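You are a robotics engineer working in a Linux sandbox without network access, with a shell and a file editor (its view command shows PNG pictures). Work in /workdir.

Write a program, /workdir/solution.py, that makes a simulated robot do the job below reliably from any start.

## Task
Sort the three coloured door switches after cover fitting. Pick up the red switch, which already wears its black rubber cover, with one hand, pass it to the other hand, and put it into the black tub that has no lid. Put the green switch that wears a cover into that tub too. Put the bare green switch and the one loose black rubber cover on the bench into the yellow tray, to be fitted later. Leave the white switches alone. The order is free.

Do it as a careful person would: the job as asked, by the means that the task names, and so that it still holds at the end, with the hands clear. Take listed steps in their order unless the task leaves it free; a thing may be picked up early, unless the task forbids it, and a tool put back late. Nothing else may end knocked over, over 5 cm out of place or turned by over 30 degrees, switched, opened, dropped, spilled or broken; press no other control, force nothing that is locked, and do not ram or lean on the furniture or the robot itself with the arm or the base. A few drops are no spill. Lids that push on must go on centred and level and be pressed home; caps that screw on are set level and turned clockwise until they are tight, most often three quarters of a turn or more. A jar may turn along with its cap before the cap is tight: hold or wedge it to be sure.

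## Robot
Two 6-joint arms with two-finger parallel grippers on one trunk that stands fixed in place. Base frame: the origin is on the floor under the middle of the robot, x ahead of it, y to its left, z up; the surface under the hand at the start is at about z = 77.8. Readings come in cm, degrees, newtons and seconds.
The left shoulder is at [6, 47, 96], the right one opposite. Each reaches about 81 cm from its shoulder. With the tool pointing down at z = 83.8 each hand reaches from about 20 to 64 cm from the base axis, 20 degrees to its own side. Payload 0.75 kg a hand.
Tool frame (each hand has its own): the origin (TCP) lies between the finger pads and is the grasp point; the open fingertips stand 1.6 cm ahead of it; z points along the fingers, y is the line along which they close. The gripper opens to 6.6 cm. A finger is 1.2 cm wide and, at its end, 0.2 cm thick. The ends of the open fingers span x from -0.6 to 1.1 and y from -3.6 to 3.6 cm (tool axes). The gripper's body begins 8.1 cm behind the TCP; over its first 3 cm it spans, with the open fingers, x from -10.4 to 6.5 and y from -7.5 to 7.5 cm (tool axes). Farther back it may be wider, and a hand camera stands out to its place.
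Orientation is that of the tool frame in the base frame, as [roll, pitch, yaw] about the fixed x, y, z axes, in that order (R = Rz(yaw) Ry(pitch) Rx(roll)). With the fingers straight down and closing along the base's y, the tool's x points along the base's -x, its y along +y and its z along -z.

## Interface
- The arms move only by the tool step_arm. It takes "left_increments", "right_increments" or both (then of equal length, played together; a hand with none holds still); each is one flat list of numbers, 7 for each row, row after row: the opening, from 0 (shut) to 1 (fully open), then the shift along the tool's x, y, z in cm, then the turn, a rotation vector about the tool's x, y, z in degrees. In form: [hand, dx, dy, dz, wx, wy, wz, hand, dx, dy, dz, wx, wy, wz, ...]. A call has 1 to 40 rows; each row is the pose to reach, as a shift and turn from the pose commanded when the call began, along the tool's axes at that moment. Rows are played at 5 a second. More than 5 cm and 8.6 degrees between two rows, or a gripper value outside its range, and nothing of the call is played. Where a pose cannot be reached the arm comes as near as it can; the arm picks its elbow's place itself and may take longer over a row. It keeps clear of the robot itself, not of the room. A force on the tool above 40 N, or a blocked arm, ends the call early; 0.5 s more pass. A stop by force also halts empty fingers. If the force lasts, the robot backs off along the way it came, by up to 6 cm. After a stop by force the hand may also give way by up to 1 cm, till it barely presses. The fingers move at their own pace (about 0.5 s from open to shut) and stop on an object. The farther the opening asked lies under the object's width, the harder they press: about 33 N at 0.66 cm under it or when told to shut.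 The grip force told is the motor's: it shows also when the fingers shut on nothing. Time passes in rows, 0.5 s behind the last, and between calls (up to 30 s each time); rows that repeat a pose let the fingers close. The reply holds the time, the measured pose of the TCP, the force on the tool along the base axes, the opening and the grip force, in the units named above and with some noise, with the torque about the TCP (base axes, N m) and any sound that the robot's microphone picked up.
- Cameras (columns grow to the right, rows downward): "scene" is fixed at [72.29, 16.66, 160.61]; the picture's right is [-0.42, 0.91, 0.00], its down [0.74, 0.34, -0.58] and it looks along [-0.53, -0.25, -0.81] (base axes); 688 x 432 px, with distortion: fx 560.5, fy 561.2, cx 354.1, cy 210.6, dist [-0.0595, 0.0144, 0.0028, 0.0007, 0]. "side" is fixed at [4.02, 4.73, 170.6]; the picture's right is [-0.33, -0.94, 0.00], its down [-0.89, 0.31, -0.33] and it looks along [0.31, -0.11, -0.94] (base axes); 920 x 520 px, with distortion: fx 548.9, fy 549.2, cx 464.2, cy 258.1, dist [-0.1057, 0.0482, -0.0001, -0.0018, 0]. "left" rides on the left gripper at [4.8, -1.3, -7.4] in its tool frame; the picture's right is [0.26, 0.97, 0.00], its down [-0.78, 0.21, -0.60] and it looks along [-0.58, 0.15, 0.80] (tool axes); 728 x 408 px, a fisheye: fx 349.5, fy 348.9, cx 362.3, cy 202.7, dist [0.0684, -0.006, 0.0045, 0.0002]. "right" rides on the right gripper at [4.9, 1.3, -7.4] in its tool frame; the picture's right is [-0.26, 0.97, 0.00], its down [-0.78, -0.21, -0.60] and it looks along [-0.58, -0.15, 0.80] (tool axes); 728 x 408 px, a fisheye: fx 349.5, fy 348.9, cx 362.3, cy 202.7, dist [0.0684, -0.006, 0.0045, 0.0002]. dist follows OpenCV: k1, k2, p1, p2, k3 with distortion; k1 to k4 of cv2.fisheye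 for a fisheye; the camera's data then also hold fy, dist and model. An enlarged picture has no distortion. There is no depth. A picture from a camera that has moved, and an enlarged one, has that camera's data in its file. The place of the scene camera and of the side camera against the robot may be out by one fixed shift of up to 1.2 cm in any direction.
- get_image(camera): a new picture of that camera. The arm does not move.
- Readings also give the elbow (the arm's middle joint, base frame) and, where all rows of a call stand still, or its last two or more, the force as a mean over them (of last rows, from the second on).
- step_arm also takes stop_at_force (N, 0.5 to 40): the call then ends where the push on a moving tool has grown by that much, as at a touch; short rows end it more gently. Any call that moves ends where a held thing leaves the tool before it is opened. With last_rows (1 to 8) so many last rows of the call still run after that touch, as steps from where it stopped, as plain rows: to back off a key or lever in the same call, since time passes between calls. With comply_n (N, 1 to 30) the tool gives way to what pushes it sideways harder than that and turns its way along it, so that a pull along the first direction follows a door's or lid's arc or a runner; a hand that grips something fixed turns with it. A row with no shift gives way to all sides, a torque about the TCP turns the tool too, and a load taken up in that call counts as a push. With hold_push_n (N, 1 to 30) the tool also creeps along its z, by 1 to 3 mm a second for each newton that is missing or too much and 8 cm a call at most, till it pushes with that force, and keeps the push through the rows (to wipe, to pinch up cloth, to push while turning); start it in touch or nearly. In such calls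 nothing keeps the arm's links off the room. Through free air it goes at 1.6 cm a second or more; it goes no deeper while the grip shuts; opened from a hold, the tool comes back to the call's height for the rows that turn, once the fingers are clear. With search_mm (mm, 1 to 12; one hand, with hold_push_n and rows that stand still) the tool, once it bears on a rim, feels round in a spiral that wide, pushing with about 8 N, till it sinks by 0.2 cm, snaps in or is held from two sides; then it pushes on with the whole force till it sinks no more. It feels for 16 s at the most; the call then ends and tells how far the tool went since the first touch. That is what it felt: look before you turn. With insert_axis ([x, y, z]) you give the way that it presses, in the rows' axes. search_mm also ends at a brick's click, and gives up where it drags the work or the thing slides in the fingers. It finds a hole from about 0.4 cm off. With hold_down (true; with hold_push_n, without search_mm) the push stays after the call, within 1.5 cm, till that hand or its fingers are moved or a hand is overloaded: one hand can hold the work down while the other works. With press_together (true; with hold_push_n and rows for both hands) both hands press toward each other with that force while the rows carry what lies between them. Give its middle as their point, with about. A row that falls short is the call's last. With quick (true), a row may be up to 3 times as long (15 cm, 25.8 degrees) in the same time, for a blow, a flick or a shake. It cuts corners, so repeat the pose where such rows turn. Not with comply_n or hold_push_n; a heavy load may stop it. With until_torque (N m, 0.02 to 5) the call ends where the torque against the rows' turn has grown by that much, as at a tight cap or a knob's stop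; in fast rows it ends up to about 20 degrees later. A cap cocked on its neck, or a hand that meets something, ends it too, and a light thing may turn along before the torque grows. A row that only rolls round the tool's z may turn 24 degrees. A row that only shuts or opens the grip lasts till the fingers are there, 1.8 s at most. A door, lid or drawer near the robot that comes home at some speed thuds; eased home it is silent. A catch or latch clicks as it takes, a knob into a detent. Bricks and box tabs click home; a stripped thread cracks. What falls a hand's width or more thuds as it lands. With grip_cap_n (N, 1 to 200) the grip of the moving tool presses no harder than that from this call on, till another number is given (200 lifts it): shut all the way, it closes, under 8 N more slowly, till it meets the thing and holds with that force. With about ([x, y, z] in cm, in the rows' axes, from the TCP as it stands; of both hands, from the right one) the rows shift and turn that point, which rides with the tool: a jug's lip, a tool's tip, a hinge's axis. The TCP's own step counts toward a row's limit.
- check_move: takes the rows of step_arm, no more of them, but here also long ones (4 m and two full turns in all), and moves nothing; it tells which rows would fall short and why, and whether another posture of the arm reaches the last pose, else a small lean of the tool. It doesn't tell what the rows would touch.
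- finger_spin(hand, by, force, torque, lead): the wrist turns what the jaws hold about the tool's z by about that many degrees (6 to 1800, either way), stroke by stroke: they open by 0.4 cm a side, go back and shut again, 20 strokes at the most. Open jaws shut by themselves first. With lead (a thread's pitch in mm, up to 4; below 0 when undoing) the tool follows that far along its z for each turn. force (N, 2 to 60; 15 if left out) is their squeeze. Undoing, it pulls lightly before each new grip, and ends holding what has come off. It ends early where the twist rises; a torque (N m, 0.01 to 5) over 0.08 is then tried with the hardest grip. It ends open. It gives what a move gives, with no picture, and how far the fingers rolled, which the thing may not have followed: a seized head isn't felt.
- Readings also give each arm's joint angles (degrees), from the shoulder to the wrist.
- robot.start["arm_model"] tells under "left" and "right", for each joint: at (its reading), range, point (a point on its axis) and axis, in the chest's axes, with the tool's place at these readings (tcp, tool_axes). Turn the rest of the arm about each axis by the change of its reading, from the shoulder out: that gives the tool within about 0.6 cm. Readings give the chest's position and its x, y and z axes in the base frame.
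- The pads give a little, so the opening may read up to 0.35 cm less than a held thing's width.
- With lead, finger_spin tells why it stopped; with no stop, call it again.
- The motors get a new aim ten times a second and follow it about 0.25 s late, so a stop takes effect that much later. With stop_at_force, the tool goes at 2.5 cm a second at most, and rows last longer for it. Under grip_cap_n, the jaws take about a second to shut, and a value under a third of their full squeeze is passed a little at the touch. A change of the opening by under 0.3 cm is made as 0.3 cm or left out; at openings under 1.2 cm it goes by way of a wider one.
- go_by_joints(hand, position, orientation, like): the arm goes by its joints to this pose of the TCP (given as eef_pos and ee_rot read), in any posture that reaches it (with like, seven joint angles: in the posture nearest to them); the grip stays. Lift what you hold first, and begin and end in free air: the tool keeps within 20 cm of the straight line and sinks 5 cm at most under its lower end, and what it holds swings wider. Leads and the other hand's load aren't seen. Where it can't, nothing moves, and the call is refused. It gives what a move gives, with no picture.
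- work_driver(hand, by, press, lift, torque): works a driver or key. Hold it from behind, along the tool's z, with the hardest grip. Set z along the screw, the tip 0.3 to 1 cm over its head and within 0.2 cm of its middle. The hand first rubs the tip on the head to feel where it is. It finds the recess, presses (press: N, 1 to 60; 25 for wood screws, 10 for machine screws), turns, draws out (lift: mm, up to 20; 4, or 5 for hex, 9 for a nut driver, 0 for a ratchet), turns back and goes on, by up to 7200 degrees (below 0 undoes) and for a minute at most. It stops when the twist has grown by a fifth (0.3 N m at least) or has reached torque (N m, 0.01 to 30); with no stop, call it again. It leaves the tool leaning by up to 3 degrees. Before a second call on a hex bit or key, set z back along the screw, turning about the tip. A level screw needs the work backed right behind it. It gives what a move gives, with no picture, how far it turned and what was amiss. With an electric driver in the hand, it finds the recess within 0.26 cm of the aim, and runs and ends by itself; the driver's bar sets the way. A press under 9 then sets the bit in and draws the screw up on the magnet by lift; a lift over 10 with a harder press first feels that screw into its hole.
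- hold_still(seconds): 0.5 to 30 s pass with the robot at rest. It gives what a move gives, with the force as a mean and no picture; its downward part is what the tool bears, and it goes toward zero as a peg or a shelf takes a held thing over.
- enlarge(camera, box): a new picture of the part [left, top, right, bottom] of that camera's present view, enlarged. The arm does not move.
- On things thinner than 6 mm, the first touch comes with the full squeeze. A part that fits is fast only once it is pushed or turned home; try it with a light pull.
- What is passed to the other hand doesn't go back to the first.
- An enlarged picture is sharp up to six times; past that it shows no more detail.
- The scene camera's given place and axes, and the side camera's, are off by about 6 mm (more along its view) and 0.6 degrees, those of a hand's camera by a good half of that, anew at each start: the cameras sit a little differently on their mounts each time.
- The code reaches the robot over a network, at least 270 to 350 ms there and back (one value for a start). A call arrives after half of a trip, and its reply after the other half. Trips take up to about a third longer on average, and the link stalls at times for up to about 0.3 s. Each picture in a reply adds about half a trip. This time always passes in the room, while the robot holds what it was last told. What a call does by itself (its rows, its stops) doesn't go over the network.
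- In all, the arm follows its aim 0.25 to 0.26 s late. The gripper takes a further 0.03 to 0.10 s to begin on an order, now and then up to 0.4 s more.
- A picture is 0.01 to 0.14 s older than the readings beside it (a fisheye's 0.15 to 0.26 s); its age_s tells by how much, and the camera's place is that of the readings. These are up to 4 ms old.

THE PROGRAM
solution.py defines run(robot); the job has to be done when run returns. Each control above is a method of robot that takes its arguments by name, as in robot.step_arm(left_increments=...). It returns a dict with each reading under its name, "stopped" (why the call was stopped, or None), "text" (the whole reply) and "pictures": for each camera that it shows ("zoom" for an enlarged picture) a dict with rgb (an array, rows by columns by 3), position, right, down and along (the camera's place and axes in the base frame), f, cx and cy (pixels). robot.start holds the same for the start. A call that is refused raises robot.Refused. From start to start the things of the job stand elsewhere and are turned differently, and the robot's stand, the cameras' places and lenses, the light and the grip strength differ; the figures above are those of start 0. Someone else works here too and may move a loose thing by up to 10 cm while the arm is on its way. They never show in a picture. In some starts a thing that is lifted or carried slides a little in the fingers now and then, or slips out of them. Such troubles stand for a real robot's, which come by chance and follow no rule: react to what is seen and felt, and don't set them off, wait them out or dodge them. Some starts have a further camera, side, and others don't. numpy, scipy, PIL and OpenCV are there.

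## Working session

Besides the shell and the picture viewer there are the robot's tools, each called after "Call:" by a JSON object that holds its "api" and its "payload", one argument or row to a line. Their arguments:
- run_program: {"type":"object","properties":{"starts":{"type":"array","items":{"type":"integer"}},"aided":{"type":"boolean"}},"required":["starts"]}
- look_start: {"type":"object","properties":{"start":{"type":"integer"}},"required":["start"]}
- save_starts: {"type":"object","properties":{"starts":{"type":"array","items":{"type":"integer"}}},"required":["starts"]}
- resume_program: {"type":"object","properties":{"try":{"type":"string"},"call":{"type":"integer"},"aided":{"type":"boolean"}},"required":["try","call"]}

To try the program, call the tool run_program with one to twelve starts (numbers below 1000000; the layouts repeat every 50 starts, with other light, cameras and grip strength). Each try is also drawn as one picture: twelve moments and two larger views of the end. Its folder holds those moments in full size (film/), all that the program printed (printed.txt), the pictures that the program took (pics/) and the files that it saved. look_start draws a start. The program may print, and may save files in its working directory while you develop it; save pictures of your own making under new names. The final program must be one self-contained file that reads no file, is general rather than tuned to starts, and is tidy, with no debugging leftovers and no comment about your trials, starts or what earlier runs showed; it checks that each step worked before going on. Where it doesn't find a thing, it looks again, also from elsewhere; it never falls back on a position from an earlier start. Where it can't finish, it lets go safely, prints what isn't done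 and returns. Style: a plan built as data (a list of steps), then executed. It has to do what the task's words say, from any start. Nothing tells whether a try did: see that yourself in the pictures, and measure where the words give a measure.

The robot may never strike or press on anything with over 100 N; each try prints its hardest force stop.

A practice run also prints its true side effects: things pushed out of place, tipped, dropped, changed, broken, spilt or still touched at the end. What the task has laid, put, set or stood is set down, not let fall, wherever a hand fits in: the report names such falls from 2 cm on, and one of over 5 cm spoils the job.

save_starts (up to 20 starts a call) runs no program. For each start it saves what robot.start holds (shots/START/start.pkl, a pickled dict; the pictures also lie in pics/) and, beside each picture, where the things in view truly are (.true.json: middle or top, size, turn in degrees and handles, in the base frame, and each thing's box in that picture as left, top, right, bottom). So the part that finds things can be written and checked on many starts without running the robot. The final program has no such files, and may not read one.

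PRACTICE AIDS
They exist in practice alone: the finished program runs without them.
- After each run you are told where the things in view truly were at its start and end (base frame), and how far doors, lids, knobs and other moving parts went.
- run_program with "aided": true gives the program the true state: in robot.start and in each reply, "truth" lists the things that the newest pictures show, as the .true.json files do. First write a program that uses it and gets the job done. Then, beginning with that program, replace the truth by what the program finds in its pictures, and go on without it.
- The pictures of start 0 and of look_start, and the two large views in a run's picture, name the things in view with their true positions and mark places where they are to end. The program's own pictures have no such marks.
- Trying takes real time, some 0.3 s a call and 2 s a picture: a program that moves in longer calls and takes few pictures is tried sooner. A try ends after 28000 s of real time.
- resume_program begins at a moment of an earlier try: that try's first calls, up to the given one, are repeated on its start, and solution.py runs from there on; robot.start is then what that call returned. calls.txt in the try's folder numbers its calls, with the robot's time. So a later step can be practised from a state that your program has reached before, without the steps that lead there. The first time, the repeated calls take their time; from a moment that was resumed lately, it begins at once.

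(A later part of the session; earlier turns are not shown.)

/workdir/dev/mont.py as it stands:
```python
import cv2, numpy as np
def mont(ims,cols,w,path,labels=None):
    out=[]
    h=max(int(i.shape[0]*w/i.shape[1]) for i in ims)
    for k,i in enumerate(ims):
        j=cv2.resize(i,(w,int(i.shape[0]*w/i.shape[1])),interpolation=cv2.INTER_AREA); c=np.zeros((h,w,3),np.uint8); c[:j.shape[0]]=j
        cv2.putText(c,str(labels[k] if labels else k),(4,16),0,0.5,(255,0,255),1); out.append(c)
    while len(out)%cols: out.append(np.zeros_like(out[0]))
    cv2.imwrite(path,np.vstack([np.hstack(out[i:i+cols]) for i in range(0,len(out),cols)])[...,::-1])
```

View /workdir/runs/008_start6/film.png

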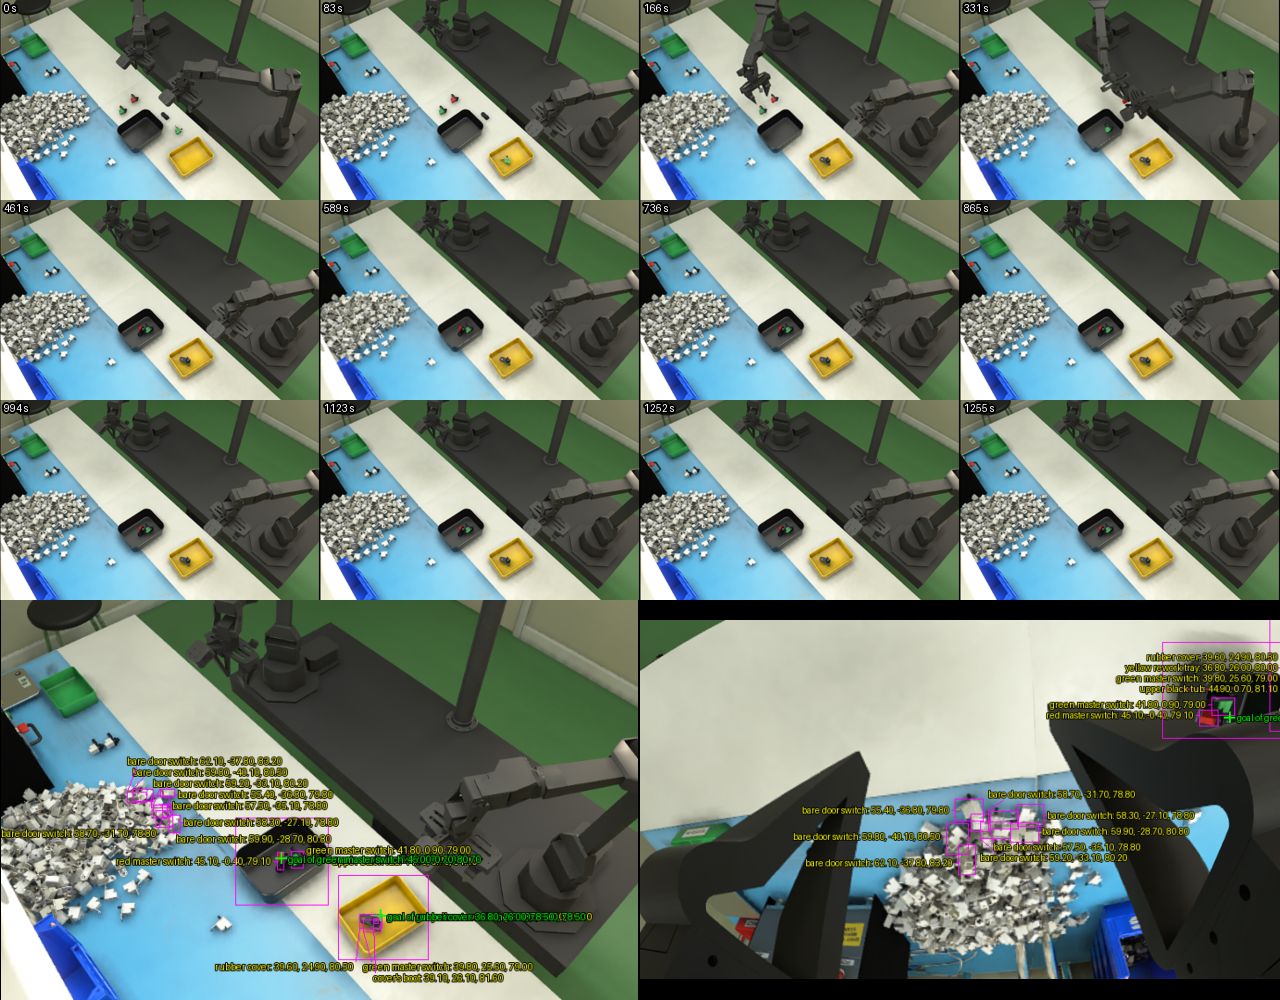

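```bash
cd /workdir && awk 'NR>135 && NR<=200' runs/008_start6/trace.txt | cut -c1-190; cat dev/show.py; python3 dev/show.py runs/008_start6 64 65 66 67 71 79
```

```text
hand_over red switch: the fingers shut to 1.69 cm on a part 1.35 cm wide
[ 306.8] ===== pick red switch tub
[ 306.8] ===== hand_over red switch tub
[ 313.8]    left opening 3.2 -> 3.3 force 0.0 F [3.7, -0.8, -7.1] [-1.7, -2.3, 1.8]
[ 321.7]    #68 measure_again red switch sc 0.91 seen 0.86 at [29.95  0.36 91.78] moved [-0.35  0.2   0.21] rot [ 0. -3.  6.]
[ 321.7]    grasp left body axis [0. 0. 1.] along [-0.97 -0.26  0.  ] q [ 52.02  15.39 111.54  76.78  23.26  -6.77]
[ 325.0]    left at [30.94  6.59 96.41] err [ 0.14  0.09 -0.19] rot 0.6 F [-7.0, 10.2, 1.8]
[ 325.0]    #69 measure_again red switch sc 0.94 seen 0.89 at [29.96  0.5  91.76] moved [ 0.01  0.14 -0.02] rot [ 0. -0.  0.]
[ 328.0]    left at [31.27  3.9  94.24] err [ 0.07 -0.04 -0.16] rot 0.4 F [-6.8, 11.1, 2.8]
[ 328.0]    #70 measure_again red switch sc 0.92 seen 0.87 at [30.    0.6  91.62] moved [ 0.04  0.1  -0.13] rot [ 0. -0.  0.]
[ 331.1]    left ease [31.51  2.17 92.79] err [-0.03  0.05  0.08] rot 0.5 touch False F [-5.7, 10.8, 3.7]
[ 331.1]    #71 measure_again red switch sc 0.86 seen 0.84 at [29.97  0.72 91.62] moved [-0.03  0.11 -0.01] rot [ 0.  0. -0.]
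[ 335.3]    left opening 0.0 -> 1.69 force 16.1 F [-4.9, 8.8, 2.9] [-1.2, -0.7, 1.2]
[ 337.0]    left opening 3.2 -> 3.2 force 0.2 F [-5.1, 5.1, 2.9] [-0.9, -1.0, 1.2]
hand_over red switch: the fingers shut to 1.69 cm on a part 1.35 cm wide
[ 342.5] ===== pick red switch tub
[ 342.5] ===== hand_over red switch tub
[ 349.2]    left opening 3.2 -> 3.2 force 0.1 F [2.4, -0.8, -7.7] [-0.7, -1.2, 0.2]
[ 355.7]    #72 measure_again red switch sc 0.91 seen 0.77 at [30.02  0.3  91.61] moved [-0.24  0.16  0.23] rot [ 2. -2.  6.]
[ 355.7]    grasp left body axis [0. 0. 1.] along [-0.97 -0.26  0.  ] q [ 52.32  15.7  110.29  70.28  23.2    0.07]
[ 359.1]    left at [31.01  6.31 96.71] err [0.12 0.01 0.11] rot 0.1 F [-8.8, 10.4, 1.5]
[ 359.1]    #73 measure_again red switch sc 0.93 seen 0.91 at [29.9   0.41 91.57] moved [-0.12  0.11 -0.04] rot [ 0. -0.  0.]
[ 362.0]    left at [31.17  3.82 94.31] err [0.02 0.05 0.  ] rot 0.2 F [-7.2, 10.4, 2.9]
[ 362.0]    #74 measure_again red switch sc 0.93 seen 0.87 at [29.96  0.54 91.5 ] moved [ 0.06  0.14 -0.07] rot [0. 0. 0.]
[ 365.4]    left ease [31.51  2.03 92.61] err [ 0.01 -0.   -0.01] rot 0.3 touch False F [-6.9, 10.8, 3.3]
[ 365.4]    #75 measure_again red switch sc 0.82 seen 0.85 at [29.95  0.66 91.49] moved [-0.01  0.11 -0.01] rot [1. 1. 0.]
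[ 369.6]    left opening 0.0 -> 1.69 force 16.1 F [-4.3, 9.9, 2.9] [-0.7, -1.7, 0.2]
[ 371.2]    left opening 3.2 -> 3.3 force 0.1 F [-6.3, 7.4, 3.2] [-0.4, -1.4, -0.2]
hand_over red switch: the fingers shut to 1.69 cm on a part 1.35 cm wide
[ 376.8] ===== pick red switch tub
[ 376.8] ===== hand_over red switch tub
[ 383.1]    left opening 3.2 -> 3.3 force 0.2 F [1.1, -1.8, -7.1] [-0.4, -0.5, 0.2]
[ 389.6]    #76 measure_again red switch sc 0.91 seen 0.78 at [30.04  0.29 91.55] moved [-0.25  0.13  0.27] rot [ 3. -2.  6.]
[ 389.6]    grasp left body axis [0. 0. 1.] along [-0.97 -0.26  0.  ] q [ 52.28  15.9  109.69  67.88  23.69   2.6 ]
[ 392.9]    left at [31.    6.28 96.69] err [0.04 0.04 0.09] rot 0.4 F [-7.3, 10.1, 0.2]
[ 392.9]    #77 measure_again red switch sc 0.94 seen 0.90 at [29.92  0.38 91.54] moved [-0.12  0.1  -0.01] rot [0. 0. 0.]
[ 395.8]    left at [31.18  3.65 94.26] err [-0.03 -0.07 -0.04] rot 0.4 F [-6.1, 10.7, 3.2]
[ 395.8]    #78 measure_again red switch sc 0.92 seen 0.88 at [29.97  0.51 91.47] moved [ 0.05  0.12 -0.07] rot [0. 0. 0.]
[ 399.2]    left ease [31.61  2.02 92.61] err [0.08 0.04 0.02] rot 0.2 touch False F [-6.6, 11.5, 2.4]
[ 399.2]    #79 measure_again red switch sc 0.78 seen 0.85 at [29.93  0.6  91.45] moved [-0.04  0.1  -0.02] rot [1. 1. 0.]
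[ 403.8]    left opening 0.0 -> 1.27 force 16.5 F [-3.1, 5.0, 3.9] [-1.0, -1.2, -0.3]
[ 405.4]    right opening 2.0 -> 2.0 force 0.1 F [-3.1, 5.4, 2.9] [2.5, 0.6, 0.1]
[ 420.0]    #80 measure_again red switch sc 0.90 seen 0.69 at [29.97  0.42 91.44] moved [-0.05 -0.1  -0.04] rot [ 0. -1. -1.]
[ 420.0] ===== put red switch tub
[ 432.4]    #81 measure_again red switch sc 0.81 seen 0.48 at [47.28  2.37 89.23] moved [-0.02 -0.01 -0.04] rot [-0.  1.  0.]
[ 432.4]    #82 rate tub sc 0.68 seen 0.69 at [45.43  1.28 80.97] moved [0. 0. 0.] rot [0. 0. 0.]
[ 432.4]    #83 refine tub sc 0.97 seen 0.32 at [44.69  0.47 81.25] moved [-0.81 -0.28  0.14] rot [-1.  0.  1.]
[ 432.4]    set_down [45.94  0.67 82.79] z [ 0.29 -0.29 -0.91] q [ 49.89  45.29  67.98  -2.97  42.89 -38.4 ]
[ 440.5]    left ease [45.98  0.29 83.66] err [ 0.04 -0.38  0.27] rot 0.4 touch False F [-10.7, 12.8, 1.1]
[ 442.4]    left ease [45.95  0.87 82.66] err [ 0.01  0.2  -0.13] rot 0.3 touch False F [5.1, -7.9, 7.2]
[ 445.3]    left ease [45.98  0.53 82.64] err [ 0.04 -0.14  0.45] rot 0.6 touch True F [1.5, -0.8, 3.5]
[ 448.0]    left ease [45.76  0.73 82.74] err [-0.22  0.2  -0.2 ] rot 1.0 touch True F [-1.2, 1.2, 0.5]
[ 449.6]    left opening 2.7 -> 2.68 force 0.1 F [-1.9, 3.3, -4.1] [2.7, 1.3, 0.5]
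[ 449.6] ===== inspect red switch tub
[ 459.5]    #84 rate tub sc 0.42 seen 1.00 at [45.43  1.28 80.97] moved [0. 0. 0.] rot [0. 0. 0.]
[ 459.5]    #85 measure_container tub sc 0.95 seen 1.00 at [44.91  1.08 80.98] x [-1.    0.05 -0.  ] y [-0.05 -1.    0.  ]
[ 459.5]    #86 refine tub sc 0.95 seen 1.00 at [44.9   1.06 80.94] moved [-0.01 -0.02 -0.04] rot [-0. -0.  0.]
[ 459.5] ===== inspect bare green switch tray
[ 459.5]    #87 rate tray sc 0.91 seen 1.00 at [36.85 26.27 80.01] moved [0. 0. 0.] rot [0. 0. 0.]
[ 459.5]    #88 refine tray sc 0.92 seen 1.00 at [36.82 26.24 79.93] moved [-0.03 -0.02 -0.08] rot [-0.  0.  0.]
[ 459.5]    #89 refine tray sc 0.79 seen 1.00 at [36.66 25.68 79.95] moved [-0.19 -0.58 -0.06] rot [ 0. -0.  1.]
[ 467.2]    #90 refine tray sc 0.93 seen 0.54 at [36.14 25.4  80.04] moved [-0.71 -0.86  0.03] rot [-1.  0.  2.]
[ 470.1]    #91 refine tray sc 0.93 seen 0.61 at [35.85 25.12 79.97] moved [-1.   -1.14 -0.04] rot [-0.  0.  2.]
inspect bare green switch: the bare green switch is not seen in the tray
[ 472.7] ===== pick bare green switch tray
import sys,cv2
sys.path.insert(0,'/workdir/dev')
from mont import mont
import glob
run=glob.glob(f'/workdir/runs/{sys.argv[1]}')[0]; ns=[int(x) for x in sys.argv[2:]]
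ims=[cv2.imread(f'{run}/fit_{n:03d}.jpg')[...,::-1] for n in ns]
cols=4 if len(ns)>6 else 3 if len(ns)>4 else 2 if len(ns)>1 else 1
mont(ims,cols,min(1700//cols,728),'/workdir/view/a.png',ns)Traceback (most recent call last):
  File "/workdir/dev/show.py", line 5, in <module>
    run=glob.glob(f'/workdir/runs/{sys.argv[1]}')[0]; ns=[int(x) for x in sys.argv[2:]]
        ~~~~~~~~~~~~~~~~~~~~~~~~~~~~~~~~~~~~~~~~~^^^
IndexError: list index out of range
```

View /workdir/view/a.png

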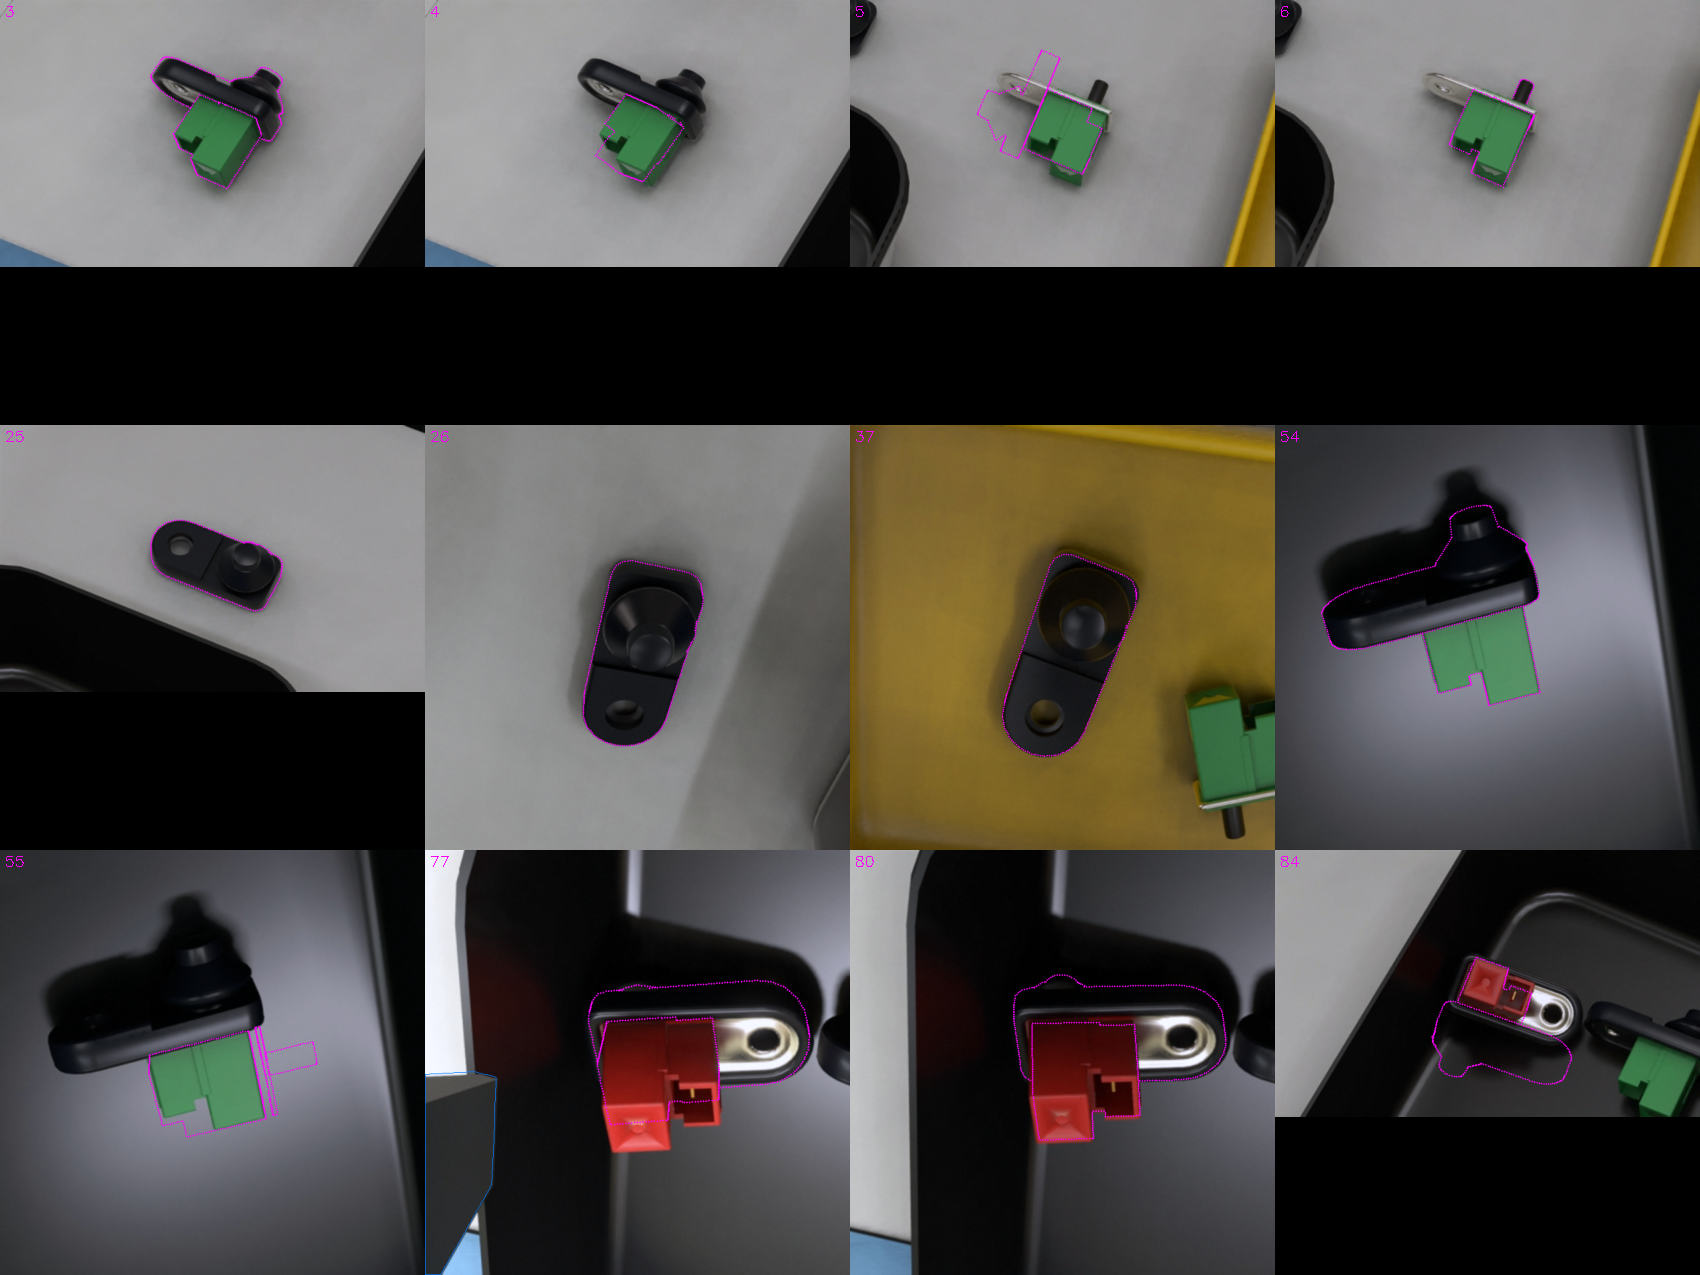

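```bash
cd /workdir && python3 dev/show.py 008_start6 64 66 67 71 79 80
```

```text
(no output)
```

View /workdir/view/a.png

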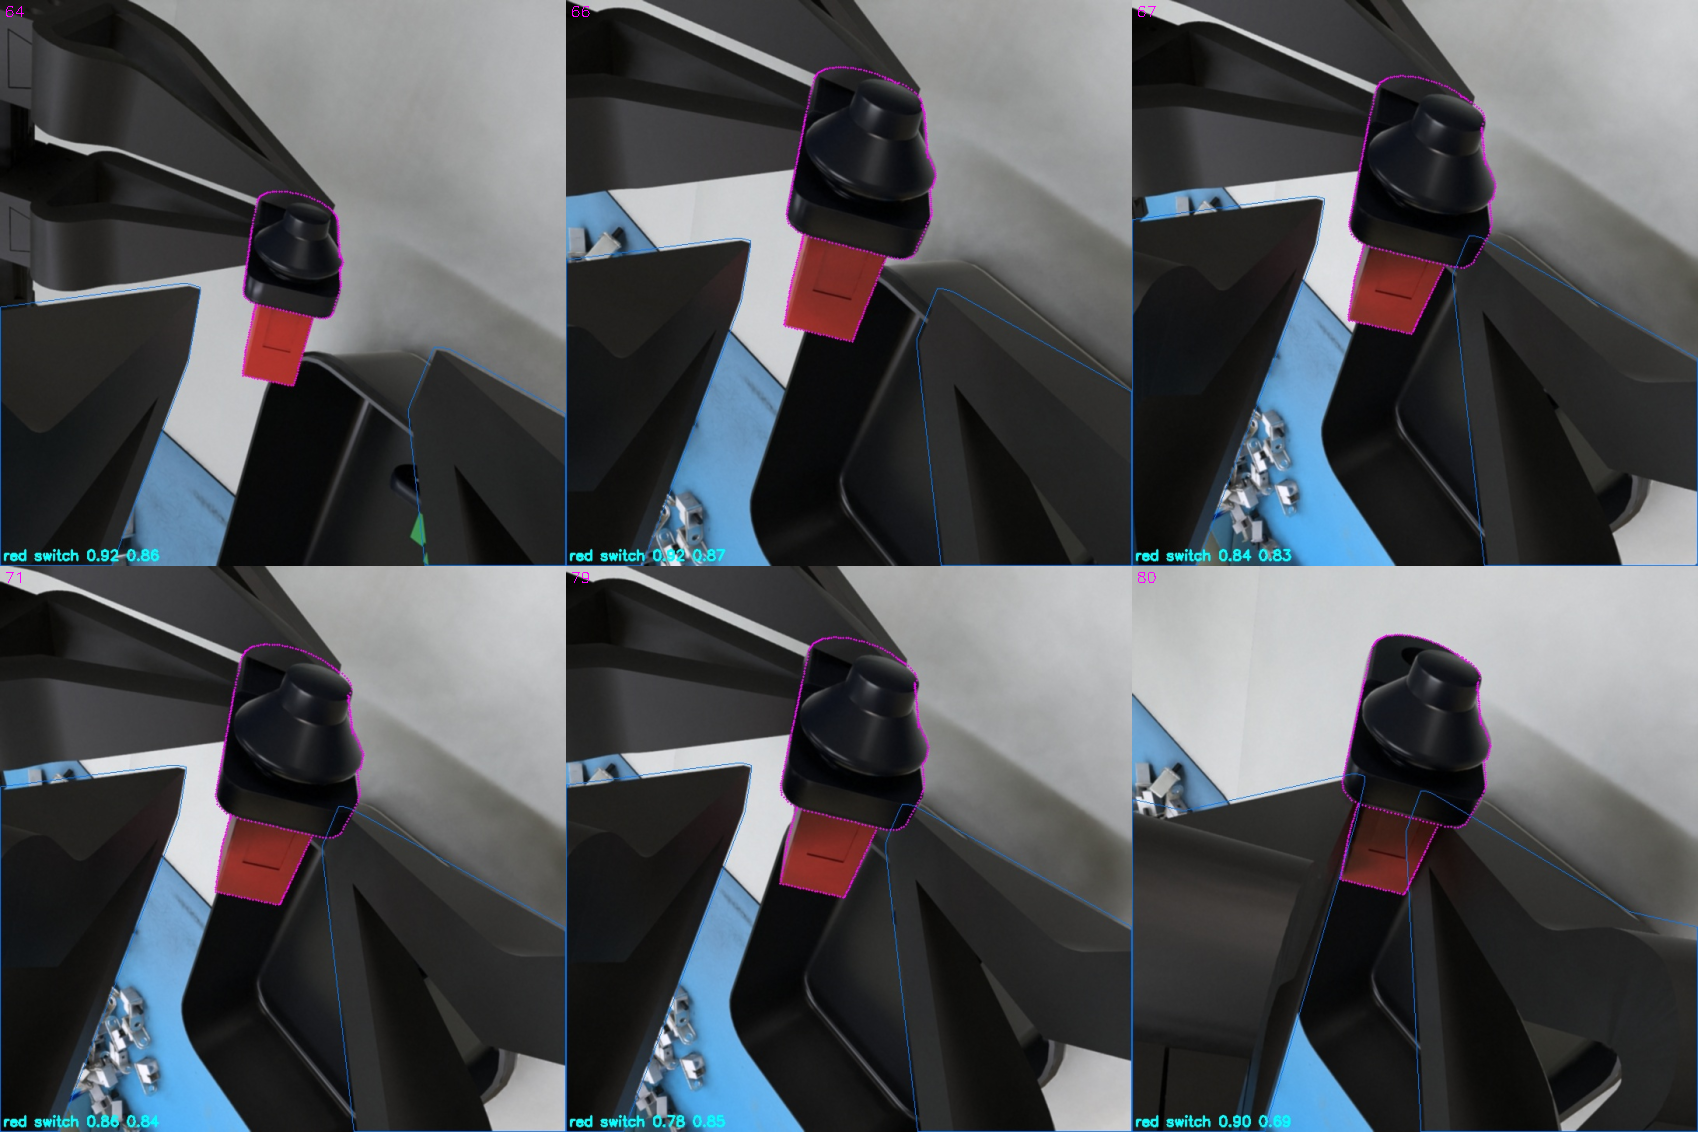

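```bash
cd /workdir && for s in 8 11 12; do echo == $s; awk '/===== put/{p=1} /===== pick/{p=0} p' runs/008_start$s/trace.txt | grep -vE "measure_again|measure_lying" | head -60 | cut -c1-175; done
```

```text
== 8
[  47.8] ===== put bare green switch tray
[  52.3]    #14 rate tray sc 0.81 seen 0.70 at [40.72 28.79 80.16] moved [0. 0. 0.] rot [0. 0. 0.]
[  52.3]    #15 refine tray sc 0.80 seen 0.45 at [40.16 30.06 80.08] moved [-0.1  -0.09 -0.04] rot [ 0.  0. -3.]
[  52.3]    set_down [43.09 29.27 80.07] z [ 0.  0. -1.] q [ 25.57  26.75 105.25   0.05  48.03  55.48]
[  59.5]    left ease [43.18 29.42 80.75] err [0.09 0.15 0.08] rot 0.3 touch False F [2.9, -1.1, 6.0]
[  61.1]    left ease [42.97 29.05 80.07] err [-0.12 -0.22  0.  ] rot 0.1 touch False F [0.5, 0.8, 6.2]
[  64.1]    left ease [43.27 29.31 79.98] err [0.18 0.04 0.51] rot 0.3 touch True F [-3.5, 0.3, 6.6]
[  65.5]    left ease [43.27 29.44 80.14] err [ 0.    0.13 -0.14] rot 0.5 touch False F [-4.4, 1.3, -7.9]
[  67.2]    left opening 3.7 -> 3.67 force 0.2 F [5.4, -2.8, -7.4] [1.4, 1.2, -0.9]
[  67.2] ===== inspect bare green switch tray
[  73.8]    #16 rate tray sc 0.42 seen 1.00 at [40.72 28.79 80.16] moved [0. 0. 0.] rot [0. 0. 0.]
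[  73.8]    #17 measure_container tray sc 0.83 seen 1.00 at [40.93 29.06 80.17] x [-0.91  0.41 -0.  ] y [-0.41 -0.91  0.  ]
[  73.8]    #18 refine tray sc 0.85 seen 1.00 at [40.91 29.15 80.28] moved [-0.02  0.09  0.12] rot [-0. -0.  0.]
[ 113.5] ===== put loose cover tray
[ 120.4]    #30 rate tray sc 0.79 seen 0.73 at [40.93 29.06 80.17] moved [0. 0. 0.] rot [0. 0. 0.]
[ 120.4]    #31 refine tray sc 0.74 seen 0.48 at [40.35 30.05 80.06] moved [-0.12 -0.38 -0.06] rot [ 1. -0. -3.]
[ 120.4]    set_down [37.39 30.71 80.08] z [-0.15  0.15 -0.98] q [ 29.32  24.86 109.85  -3.9   56.92 -88.27]
[ 127.1]    left ease [37.35 30.8  80.72] err [-0.04  0.09  0.04] rot 0.4 touch False F [3.4, -1.5, 6.4]
[ 128.8]    left ease [37.43 30.68 80.16] err [ 0.04 -0.03  0.08] rot 0.5 touch False F [-10.4, 5.1, 4.6]
[ 131.9]    left ease [37.52 30.63 80.04] err [ 0.13 -0.08  0.56] rot 0.6 touch True F [0.3, 0.7, 7.6]
[ 133.4]    left ease [37.37 30.59 80.36] err [-0.15 -0.04  0.02] rot 0.6 touch False F [2.0, -0.7, -6.7]
[ 135.0]    left opening 3.5 -> 3.48 force 0.0 F [1.6, -1.1, -7.2] [0.1, -0.5, -0.3]
[ 135.0] ===== inspect loose cover tray
[ 148.3]    #32 rate tray sc 0.81 seen 1.00 at [40.93 29.06 80.17] moved [0. 0. 0.] rot [0. 0. 0.]
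[ 148.3]    #33 refine tray sc 0.83 seen 1.00 at [40.85 29.16 80.29] moved [-0.07  0.09  0.12] rot [-0. -0.  0.]
[ 194.8] ===== put covered green switch tub
[ 200.7]    #51 rate tub sc 0.95 seen 0.61 at [46.07  4.38 81.04] moved [0. 0. 0.] rot [0. 0. 0.]
[ 200.7]    #52 refine tub sc 0.89 seen 0.30 at [45.63  4.59 80.51] moved [-0.44  0.21 -0.54] rot [-0.  2. -1.]
[ 200.7]    set_down [42.08  2.44 79.64] z [ 0.29  0.29 -0.91] q [ 55.2   48.46  68.39  -6.42  39.65 119.25]
[ 210.2]    right ease [42.3   2.53 80.53] err [0.22 0.09 0.29] rot 0.9 touch True F [7.2, 9.8, 5.0]
[ 211.6]    right ease [42.16  2.42 80.65] err [-0.14 -0.11 -0.18] rot 1.0 touch False F [2.2, 5.7, -6.6]
[ 214.2]    right opening 2.0 -> 2.0 force 0.0 F [1.5, -0.3, -0.6] [2.5, 2.4, 0.0]
[ 214.2] ===== inspect covered green switch tub
[ 222.8]    #53 rate tub sc 0.29 seen 0.55 at [46.07  4.38 81.04] moved [0. 0. 0.] rot [0. 0. 0.]
[ 222.8]    #54 measure_container tub sc 0.98 seen 0.58 at [45.24  3.5  81.04] x [1.   0.06 0.  ] y [-0.06  1.   -0.  ]
[ 222.8]    #55 refine tub sc 0.98 seen 0.58 at [45.22  3.57 81.11] moved [-0.02  0.07  0.06] rot [-0. -0.  0.]
[ 309.3] ===== put red switch tub
[ 318.2]    #73 rate tub sc 0.87 seen 0.68 at [45.24  3.5  81.04] moved [0. 0. 0.] rot [0. 0. 0.]
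[ 318.2]    #74 refine tub sc 0.94 seen 0.40 at [44.8   5.53 80.98] moved [ 0.03  0.67 -0.02] rot [ 1. -1. -3.]
[ 318.2]    set_down [48.46  6.76 82.98] z [ 0.29 -0.29 -0.91] q [ 43.25  39.96  77.75   1.13  38.36 -17.53]
[ 329.5]    left ease [48.56  7.   83.55] err [ 0.1   0.24 -0.03] rot 0.8 touch False F [-1.4, 0.9, 5.4]
[ 331.2]    left ease [48.4   6.6  83.08] err [-0.06 -0.16  0.1 ] rot 1.1 touch False F [4.0, -3.9, 5.6]
[ 334.2]    left ease [48.69  6.67 83.09] err [ 0.23 -0.09  0.71] rot 1.0 touch True F [-11.3, 11.2, 2.1]
[ 335.7]    left ease [48.53  6.85 83.12] err [-0.16  0.18 -0.27] rot 1.0 touch False F [-1.8, 1.3, -8.4]
[ 337.4]    SOUND : [3.39, -48.4, 126.41]
left joints allow a turn about the tool's z of: [150.0, -190.0]
chest position: [0.01, 0.02, 96.01]
chest axes: [[1.0, 0.0, 0.0], [0.0, 1.0, 0.0], [0.0, 0.0, 1.0]]
heard: click
[ 337.4]    left opening 2.7 -> 2.68 force 0.0 F [1.1, -1.6, -7.8] [2.3, 1.6, 0.2]
[ 337.4] ===== inspect red switch tub
[ 345.3]    #75 rate tub sc 0.89 seen 0.58 at [45.24  3.5  81.04] moved [0. 0. 0.] rot [0. 0. 0.]
[ 345.3]    #76 refine tub sc 0.98 seen 0.58 at [45.15  3.71 81.1 ] moved [-0.09  0.21  0.06] rot [-0. -0.  0.]
[ 345.3] ===== inspect bare green switch tray
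[ 345.3]    #77 rate tray sc 0.79 seen 1.00 at [40.93 29.06 80.17] moved [0. 0. 0.] rot [0. 0. 0.]
[ 345.3]    #78 refine tray sc 0.83 seen 1.00 at [40.86 29.16 80.29] moved [-0.07  0.1   0.13] rot [-0. -0.  0.]
[ 345.3] ===== inspect loose cover tray
[ 345.3]    #79 rate tray sc 0.81 seen 1.00 at [40.93 29.06 80.17] moved [0. 0. 0.] rot [0. 0. 0.]
[ 345.3]    #80 refine tray sc 0.84 seen 1.00 at [40.85 29.16 80.29] moved [-0.08  0.1   0.12] rot [-0. -0.  0.]
[ 345.3] ===== inspect covered green switch tub
== 11
[  70.6] ===== put bare green switch tray
[  75.1]    #14 rate tray sc 0.85 seen 0.93 at [41.64 27.   80.06] moved [0. 0. 0.] rot [0. 0. 0.]
[  75.1]    #15 refine tray sc 0.82 seen 0.47 at [41.78 27.78 80.05] moved [0.33 0.29 0.43] rot [ 2. -2. -3.]
[  75.1]    set_down [40.68 26.73 80.54] z [ 0.  0. -1.] q [ 30.29  24.86 107.46  -0.    47.72   0.25]
[  83.8]    left ease [40.75 26.88 81.16] err [0.07 0.15 0.02] rot 0.5 touch False F [1.2, 0.8, 6.2]
[  85.5]    left ease [40.67 26.54 80.6 ] err [-0.01 -0.19  0.06] rot 0.2 touch False F [3.1, -1.5, 6.4]
[  88.4]    left ease [40.87 26.62 80.36] err [ 0.19 -0.11  0.42] rot 0.7 touch True F [0.9, -1.5, 5.4]
[  89.9]    left ease [40.78 26.68 80.66] err [-0.09  0.06  0.  ] rot 0.7 touch False F [-3.1, -0.6, -9.1]
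[  91.6]    left opening 3.7 -> 3.66 force 0.0 F [6.9, -3.9, -5.6] [0.4, 0.4, -0.4]
[  91.6] ===== inspect bare green switch tray
[  97.9]    #16 rate tray sc 0.76 seen 1.00 at [41.64 27.   80.06] moved [0. 0. 0.] rot [0. 0. 0.]
[  97.9]    #17 refine tray sc 0.84 seen 1.00 at [41.65 27.1  80.1 ] moved [0.02 0.11 0.05] rot [-1. -0.  0.]
[ 155.3] ===== put loose cover tray
[ 162.9]    #29 rate tray sc 0.75 seen 0.92 at [41.64 27.   80.06] moved [0. 0. 0.] rot [0. 0. 0.]
[ 162.9]    #30 refine tray sc 0.82 seen 0.44 at [41.97 27.85 80.17] moved [ 0.65  1.16 -0.16] rot [ 1. -0. -2.]
[ 162.9]    set_down [44.31 29.07 79.92] z [ 0.21 -0.   -0.98] q [  27.7    24.07  111.74  -10.02   33.89 -144.52]
[ 171.3]    left ease [44.24 29.09 80.48] err [-0.07  0.02 -0.04] rot 0.4 touch False F [-3.7, 0.3, 3.7]
[ 173.0]    left ease [44.34 29.11 79.93] err [0.03 0.04 0.01] rot 0.3 touch False F [-9.8, 6.5, 5.4]
[ 175.9]    left ease [44.51 28.9  79.9 ] err [ 0.2  -0.17  0.58] rot 0.8 touch True F [0.7, 0.1, 6.4]
[ 177.4]    left ease [44.46 28.9  80.2 ] err [-0.05  0.    0.  ] rot 0.9 touch False F [-2.0, 1.9, -10.1]
[ 179.1]    left opening 6.3 -> 6.31 force 0.0 F [-2.3, 1.5, -7.9] [0.4, -0.3, 0.4]
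[ 179.1] ===== inspect loose cover tray
[ 196.4]    #31 rate tray sc 0.18 seen 1.00 at [41.64 27.   80.06] moved [0. 0. 0.] rot [0. 0. 0.]
[ 196.4]    #32 measure_container tray sc 0.83 seen 1.00 at [41.5  27.97 80.07] x [0.92 0.4  0.  ] y [-0.4   0.92 -0.  ]
[ 196.4]    #33 refine tray sc 0.83 seen 1.00 at [41.51 27.96 80.11] moved [ 0.   -0.01  0.04] rot [-1. -0.  0.]
[ 196.4]    #35 refine tray sc 0.90 seen 0.78 at [41.43 28.   80.14] moved [-0.07  0.03  0.07] rot [ 0. -0.  1.]
[ 243.1] ===== put covered green switch tub
[ 248.5]    #51 rate tub sc 0.88 seen 0.72 at [45.72  0.38 81.06] moved [0. 0. 0.] rot [0. 0. 0.]
[ 248.5]    #52 refine tub sc 1.00 seen 0.28 at [45.12  0.67 80.91] moved [-0.62  0.06 -0.31] rot [ 1.  1. -2.]
[ 248.5]    set_down [40.77 -1.55 79.75] z [ 0.15  0.15 -0.98] q [ 53.15  46.96  68.36  -2.09  52.78 144.19]
[ 258.4]    right ease [41.25 -1.47 80.62] err [0.48 0.08 0.27] rot 0.3 touch False F [-14.5, -17.8, 3.4]
[ 260.3]    right ease [40.75 -1.48 79.74] err [-0.02  0.07 -0.01] rot 0.4 touch False F [6.4, 7.8, 7.1]
[ 263.2]    right ease [40.78 -1.42 79.77] err [0.01 0.13 0.62] rot 0.6 touch True F [-10.9, -12.8, 3.5]
[ 264.7]    right ease [40.68 -1.5  80.19] err [-0.1  -0.08  0.12] rot 1.0 touch False F [-5.8, -7.5, -5.6]
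[ 266.4]    right opening 2.0 -> 2.02 force 0.0 F [1.3, -0.8, -0.3] [4.5, 5.9, -4.1]
[ 266.4] ===== inspect covered green switch tub
[ 276.5]    #53 rate tub sc 0.68 seen 0.98 at [45.72  0.38 81.06] moved [0. 0. 0.] rot [0. 0. 0.]
[ 276.5]    #54 refine tub sc 0.92 seen 1.00 at [45.48  0.14 81.16] moved [-0.25 -0.24  0.1 ] rot [-0.  0. -1.]
[ 362.9] ===== put red switch tub
[ 375.3]    #71 rate tub sc 0.61 seen 0.84 at [45.72  0.38 81.06] moved [0. 0. 0.] rot [0. 0. 0.]
[ 375.3]    #72 refine tub sc 1.00 seen 0.36 at [45.36  0.67 80.86] moved [-0.05  0.6  -0.47] rot [ 1. -1. -4.]
[ 375.3]    set_down [46.89  3.03 80.71] z [ 0.29 -0.29 -0.91] q [ 47.38  45.01  72.9   -1.52  38.08 138.33]
[ 382.5]    left ease [46.61  2.76 81.2 ] err [-0.28 -0.27 -0.11] rot 0.6 touch False F [-0.1, 0.7, 3.6]
[ 384.1]    left ease [47.05  3.08 80.86] err [0.16 0.05 0.15] rot 0.2 touch False F [-3.4, 1.4, 6.2]
[ 387.1]    left ease [47.11  2.9  80.79] err [ 0.22 -0.13  0.68] rot 0.7 touch True F [0.0, 1.2, 4.1]
[ 388.5]    left ease [46.92  3.06 80.87] err [-0.19  0.16 -0.22] rot 0.7 touch False F [-1.3, 2.7, -1.1]
[ 390.0]    left opening 2.7 -> 2.67 force 0.0 F [-1.2, 2.7, -6.5] [4.7, 2.2, -0.9]
[ 390.0] ===== inspect red switch tub
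[ 400.3]    #73 rate tub sc 0.60 seen 0.98 at [45.72  0.38 81.06] moved [0. 0. 0.] rot [0. 0. 0.]
[ 400.3]    #74 refine tub sc 0.87 seen 1.00 at [45.36  0.25 81.16] moved [-0.37 -0.13  0.1 ] rot [-0. -0. -2.]
[ 400.3]    #75 refine tub sc 1.00 seen 1.00 at [45.19  0.42 81.16] moved [-0.53  0.04  0.1 ] rot [-0. -0. -3.]
[ 400.3] ===== inspect bare green switch tray
[ 400.3]    #76 rate tray sc 0.84 seen 1.00 at [41.5  27.97 80.07] moved [0. 0. 0.] rot [0. 0. 0.]
[ 400.3]    #77 refine tray sc 0.83 seen 1.00 at [41.51 27.96 80.11] moved [ 0.   -0.01  0.04] rot [-1. -0.  0.]
[ 400.3] ===== inspect loose cover tray
[ 400.3]    #78 rate tray sc 0.84 seen 1.00 at [41.5  27.97 80.07] moved [0. 0. 0.] rot [0. 0. 0.]
[ 400.3]    #79 refine tray sc 0.83 seen 1.00 at [41.51 27.96 80.11] moved [ 0.01 -0.01  0.04] rot [-1. -0.  0.]
[ 400.3]    #81 refine tray sc 0.91 seen 0.81 at [41.44 28.   80.14] moved [-0.07  0.03  0.07] rot [ 0. -0.  1.]
[ 400.3] ===== inspect covered green switch tub
[ 400.3]    #83 rate tub sc 0.59 seen 0.98 at [45.72  0.38 81.06] moved [0. 0. 0.] rot [0. 0. 0.]
== 12
[  72.9] ===== put bare green switch tray
[  76.8]    #16 rate tray sc 0.78 seen 0.62 at [33.69 31.22 80.05] moved [0. 0. 0.] rot [0. 0. 0.]
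[  76.8]    #17 refine tray sc 0.83 seen 0.41 at [35.79 31.31 80.08] moved [0.06 0.78 0.54] rot [ 2. -0. -5.]
[  76.8]    set_down [36.85 29.11 80.03] z [ 0.  0. -1.] q [ 30.1   19.44 118.61   0.04  42.    30.05]
[  84.9]    left ease [36.69 29.08 80.63] err [-0.16 -0.03  0.  ] rot 0.3 touch False F [2.9, -2.2, 6.6]
[  86.6]    left ease [36.99 28.97 80.15] err [ 0.14 -0.14  0.12] rot 0.4 touch False F [-8.0, 4.0, 4.4]
[  89.5]    left ease [36.94 29.02 79.73] err [ 0.09 -0.09  0.3 ] rot 0.4 touch True F [-0.2, -1.8, 7.0]
[  90.9]    left ease [36.79 29.19 79.94] err [-0.15  0.17 -0.09] rot 0.9 touch False F [-0.1, -0.1, -10.1]
[  92.5]    left opening 3.7 -> 3.67 force 0.0 F [-1.4, -0.2, -8.5] [1.2, 0.5, 0.5]
[  92.5] ===== inspect bare green switch tray
[  98.6]    #18 rate tray sc 0.86 seen 1.00 at [33.69 31.22 80.05] moved [0. 0. 0.] rot [0. 0. 0.]
[  98.6]    #19 refine tray sc 0.83 seen 1.00 at [33.46 31.35 80.06] moved [-0.23  0.14  0.01] rot [ 0. -0. -0.]
[ 157.3] ===== put loose cover tray
[ 164.8]    #33 rate tray sc 0.85 seen 0.78 at [33.69 31.22 80.05] moved [0. 0. 0.] rot [0. 0. 0.]
[ 164.8]    #34 refine tray sc 0.81 seen 0.56 at [35.62 31.23 79.7 ] moved [-0.12  0.7   0.16] rot [ 2. -1. -5.]
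[ 164.8]    set_down [35.52 34.42 80.05] z [ 0.15  0.15 -0.98] q [  30.27   13.81  129.73  -20.52   35.08 -133.04]
[ 172.6]    left ease [35.58 34.33 80.68] err [ 0.06 -0.09  0.03] rot 0.3 touch False F [2.4, -3.3, 7.3]
[ 174.2]    left ease [35.65 34.26 80.21] err [ 0.13 -0.16  0.16] rot 0.9 touch False F [3.2, -2.4, 14.6]
[ 177.6]    left ease [35.66 34.3  80.1 ] err [ 0.14 -0.12  0.65] rot 0.6 touch True F [-8.4, 4.0, 6.2]
[ 179.0]    left ease [35.45 34.46 80.22] err [-0.21  0.16 -0.18] rot 0.9 touch False F [-3.1, 1.6, -11.1]
[ 180.6]    left opening 6.3 -> 6.3 force 0.0 F [-2.0, 0.0, -10.4] [0.5, -0.9, 0.6]
[ 180.6] ===== inspect loose cover tray
[ 198.1]    #35 rate tray sc 0.21 seen 1.00 at [33.69 31.22 80.05] moved [0. 0. 0.] rot [0. 0. 0.]
[ 198.1]    #36 measure_container tray sc 0.82 seen 1.00 at [32.99 32.73 80.06] x [-0.25  0.97  0.  ] y [-0.97 -0.25 -0.  ]
[ 198.1]    #37 refine tray sc 0.81 seen 1.00 at [32.98 32.73 80.05] moved [-0.01 -0.   -0.  ] rot [ 0. -0.  0.]
[ 242.5] ===== put covered green switch tub
[ 247.6]    #53 rate tub sc 0.94 seen 0.77 at [44.    1.99 81.15] moved [0. 0. 0.] rot [0. 0. 0.]
[ 247.6]    #54 refine tub sc 1.00 seen 0.35 at [45.37  1.3  81.47] moved [-0.36  0.48 -0.03] rot [1. 0. 1.]
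[ 247.6]    set_down [41.1  -0.43 80.13] z [ 0.    0.21 -0.98] q [ 50.41  50.8   60.04   8.82  60.12 136.56]
[ 255.2]    right ease [40.91 -0.44 80.67] err [-0.19 -0.01 -0.06] rot 0.6 touch False F [-0.3, -1.3, 4.9]
[ 256.9]    right ease [41.22 -0.51 80.26] err [ 0.12 -0.08  0.13] rot 0.3 touch False F [3.4, 5.5, 4.7]
[ 259.7]    right ease [41.23 -0.22 79.97] err [0.13 0.21 0.44] rot 0.8 touch True F [3.0, 2.1, 5.7]
[ 261.1]    right ease [40.99 -0.34 80.07] err [-0.24 -0.12 -0.2 ] rot 1.0 touch False F [-4.6, -6.5, -6.0]
[ 262.9]    right opening 2.0 -> 1.99 force 0.0 F [2.1, -0.6, 0.4] [-0.9, -2.6, -5.9]
[ 262.9] ===== inspect covered green switch tub
[ 273.0]    #55 rate tub sc 0.92 seen 1.00 at [44.    1.99 81.15] moved [0. 0. 0.] rot [0. 0. 0.]
[ 273.0]    #56 refine tub sc 0.97 seen 1.00 at [43.95  2.06 81.35] moved [-0.05  0.07  0.21] rot [ 0. -0. -1.]
[ 354.4] ===== put red switch tub
[ 367.3]    #73 rate tub sc 0.91 seen 0.75 at [44.    1.99 81.15] moved [0. 0. 0.] rot [0. 0. 0.]
[ 367.3]    #74 refine tub sc 1.00 seen 0.42 at [45.86  1.89 80.04] moved [-0.19  0.59 -0.59] rot [ 2. -1. -5.]
[ 367.3]    set_down [47.27  3.91 80.73] z [ 0.29 -0.29 -0.91] q [ 46.43  44.23  74.38  -0.91  37.38 137.01]
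[ 378.4]    left ease [47.14  3.97 81.24] err [-0.13  0.06 -0.09] rot 0.5 touch False F [-1.0, 0.7, 4.4]
[ 380.1]    left ease [47.39  3.92 80.95] err [0.12 0.01 0.22] rot 0.5 touch False F [-0.2, -0.6, 7.1]
[ 383.1]    left ease [47.43  3.84 80.8 ] err [ 0.16 -0.07  0.67] rot 0.8 touch True F [-6.7, 7.5, 4.3]
[ 385.7]    left ease [47.26  3.94 80.86] err [-0.17  0.1  -0.24] rot 0.9 touch True F [-2.2, 1.5, -0.3]
[ 387.3]    left opening 2.7 -> 2.69 force 0.0 F [2.8, -2.6, -3.3] [2.5, 2.0, -0.3]
[ 387.3] ===== inspect red switch tub
[ 397.6]    #75 rate tub sc 0.60 seen 1.00 at [44.    1.99 81.15] moved [0. 0. 0.] rot [0. 0. 0.]
[ 397.6]    #76 measure_container tub sc 0.94 seen 1.00 at [43.7   2.18 81.16] x [ 1.   -0.03 -0.  ] y [0.03 1.   0.  ]
[ 397.6]    #77 refine tub sc 0.97 seen 1.00 at [43.84  2.16 81.37] moved [ 0.14 -0.02  0.21] rot [ 0. -0. -0.]
[ 397.6] ===== inspect bare green switch tray
[ 397.6]    #78 rate tray sc 0.82 seen 1.00 at [32.99 32.73 80.06] moved [0. 0. 0.] rot [0. 0. 0.]
[ 397.6]    #79 refine tray sc 0.81 seen 1.00 at [32.98 32.73 80.05] moved [-0. -0. -0.] rot [ 0. -0. -0.]
[ 397.6] ===== inspect loose cover tray
[ 397.6]    #80 rate tray sc 0.81 seen 1.00 at [32.99 32.73 80.06] moved [0. 0. 0.] rot [0. 0. 0.]
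[ 397.6]    #81 refine tray sc 0.81 seen 1.00 at [32.98 32.73 80.05] moved [-0. -0. -0.] rot [ 0. -0. -0.]
[ 397.6] ===== inspect covered green switch tub
[ 397.6]    #83 rate tub sc 0.93 seen 1.00 at [43.7   2.18 81.16] moved [0. 0. 0.] rot [0. 0. 0.]
[ 397.6]    #84 refine tub sc 0.97 seen 1.00 at [43.84  2.16 81.37] moved [ 0.13 -0.02  0.21] rot [ 0. -0. -0.]
[ 397.6] ===== clear_hands
```

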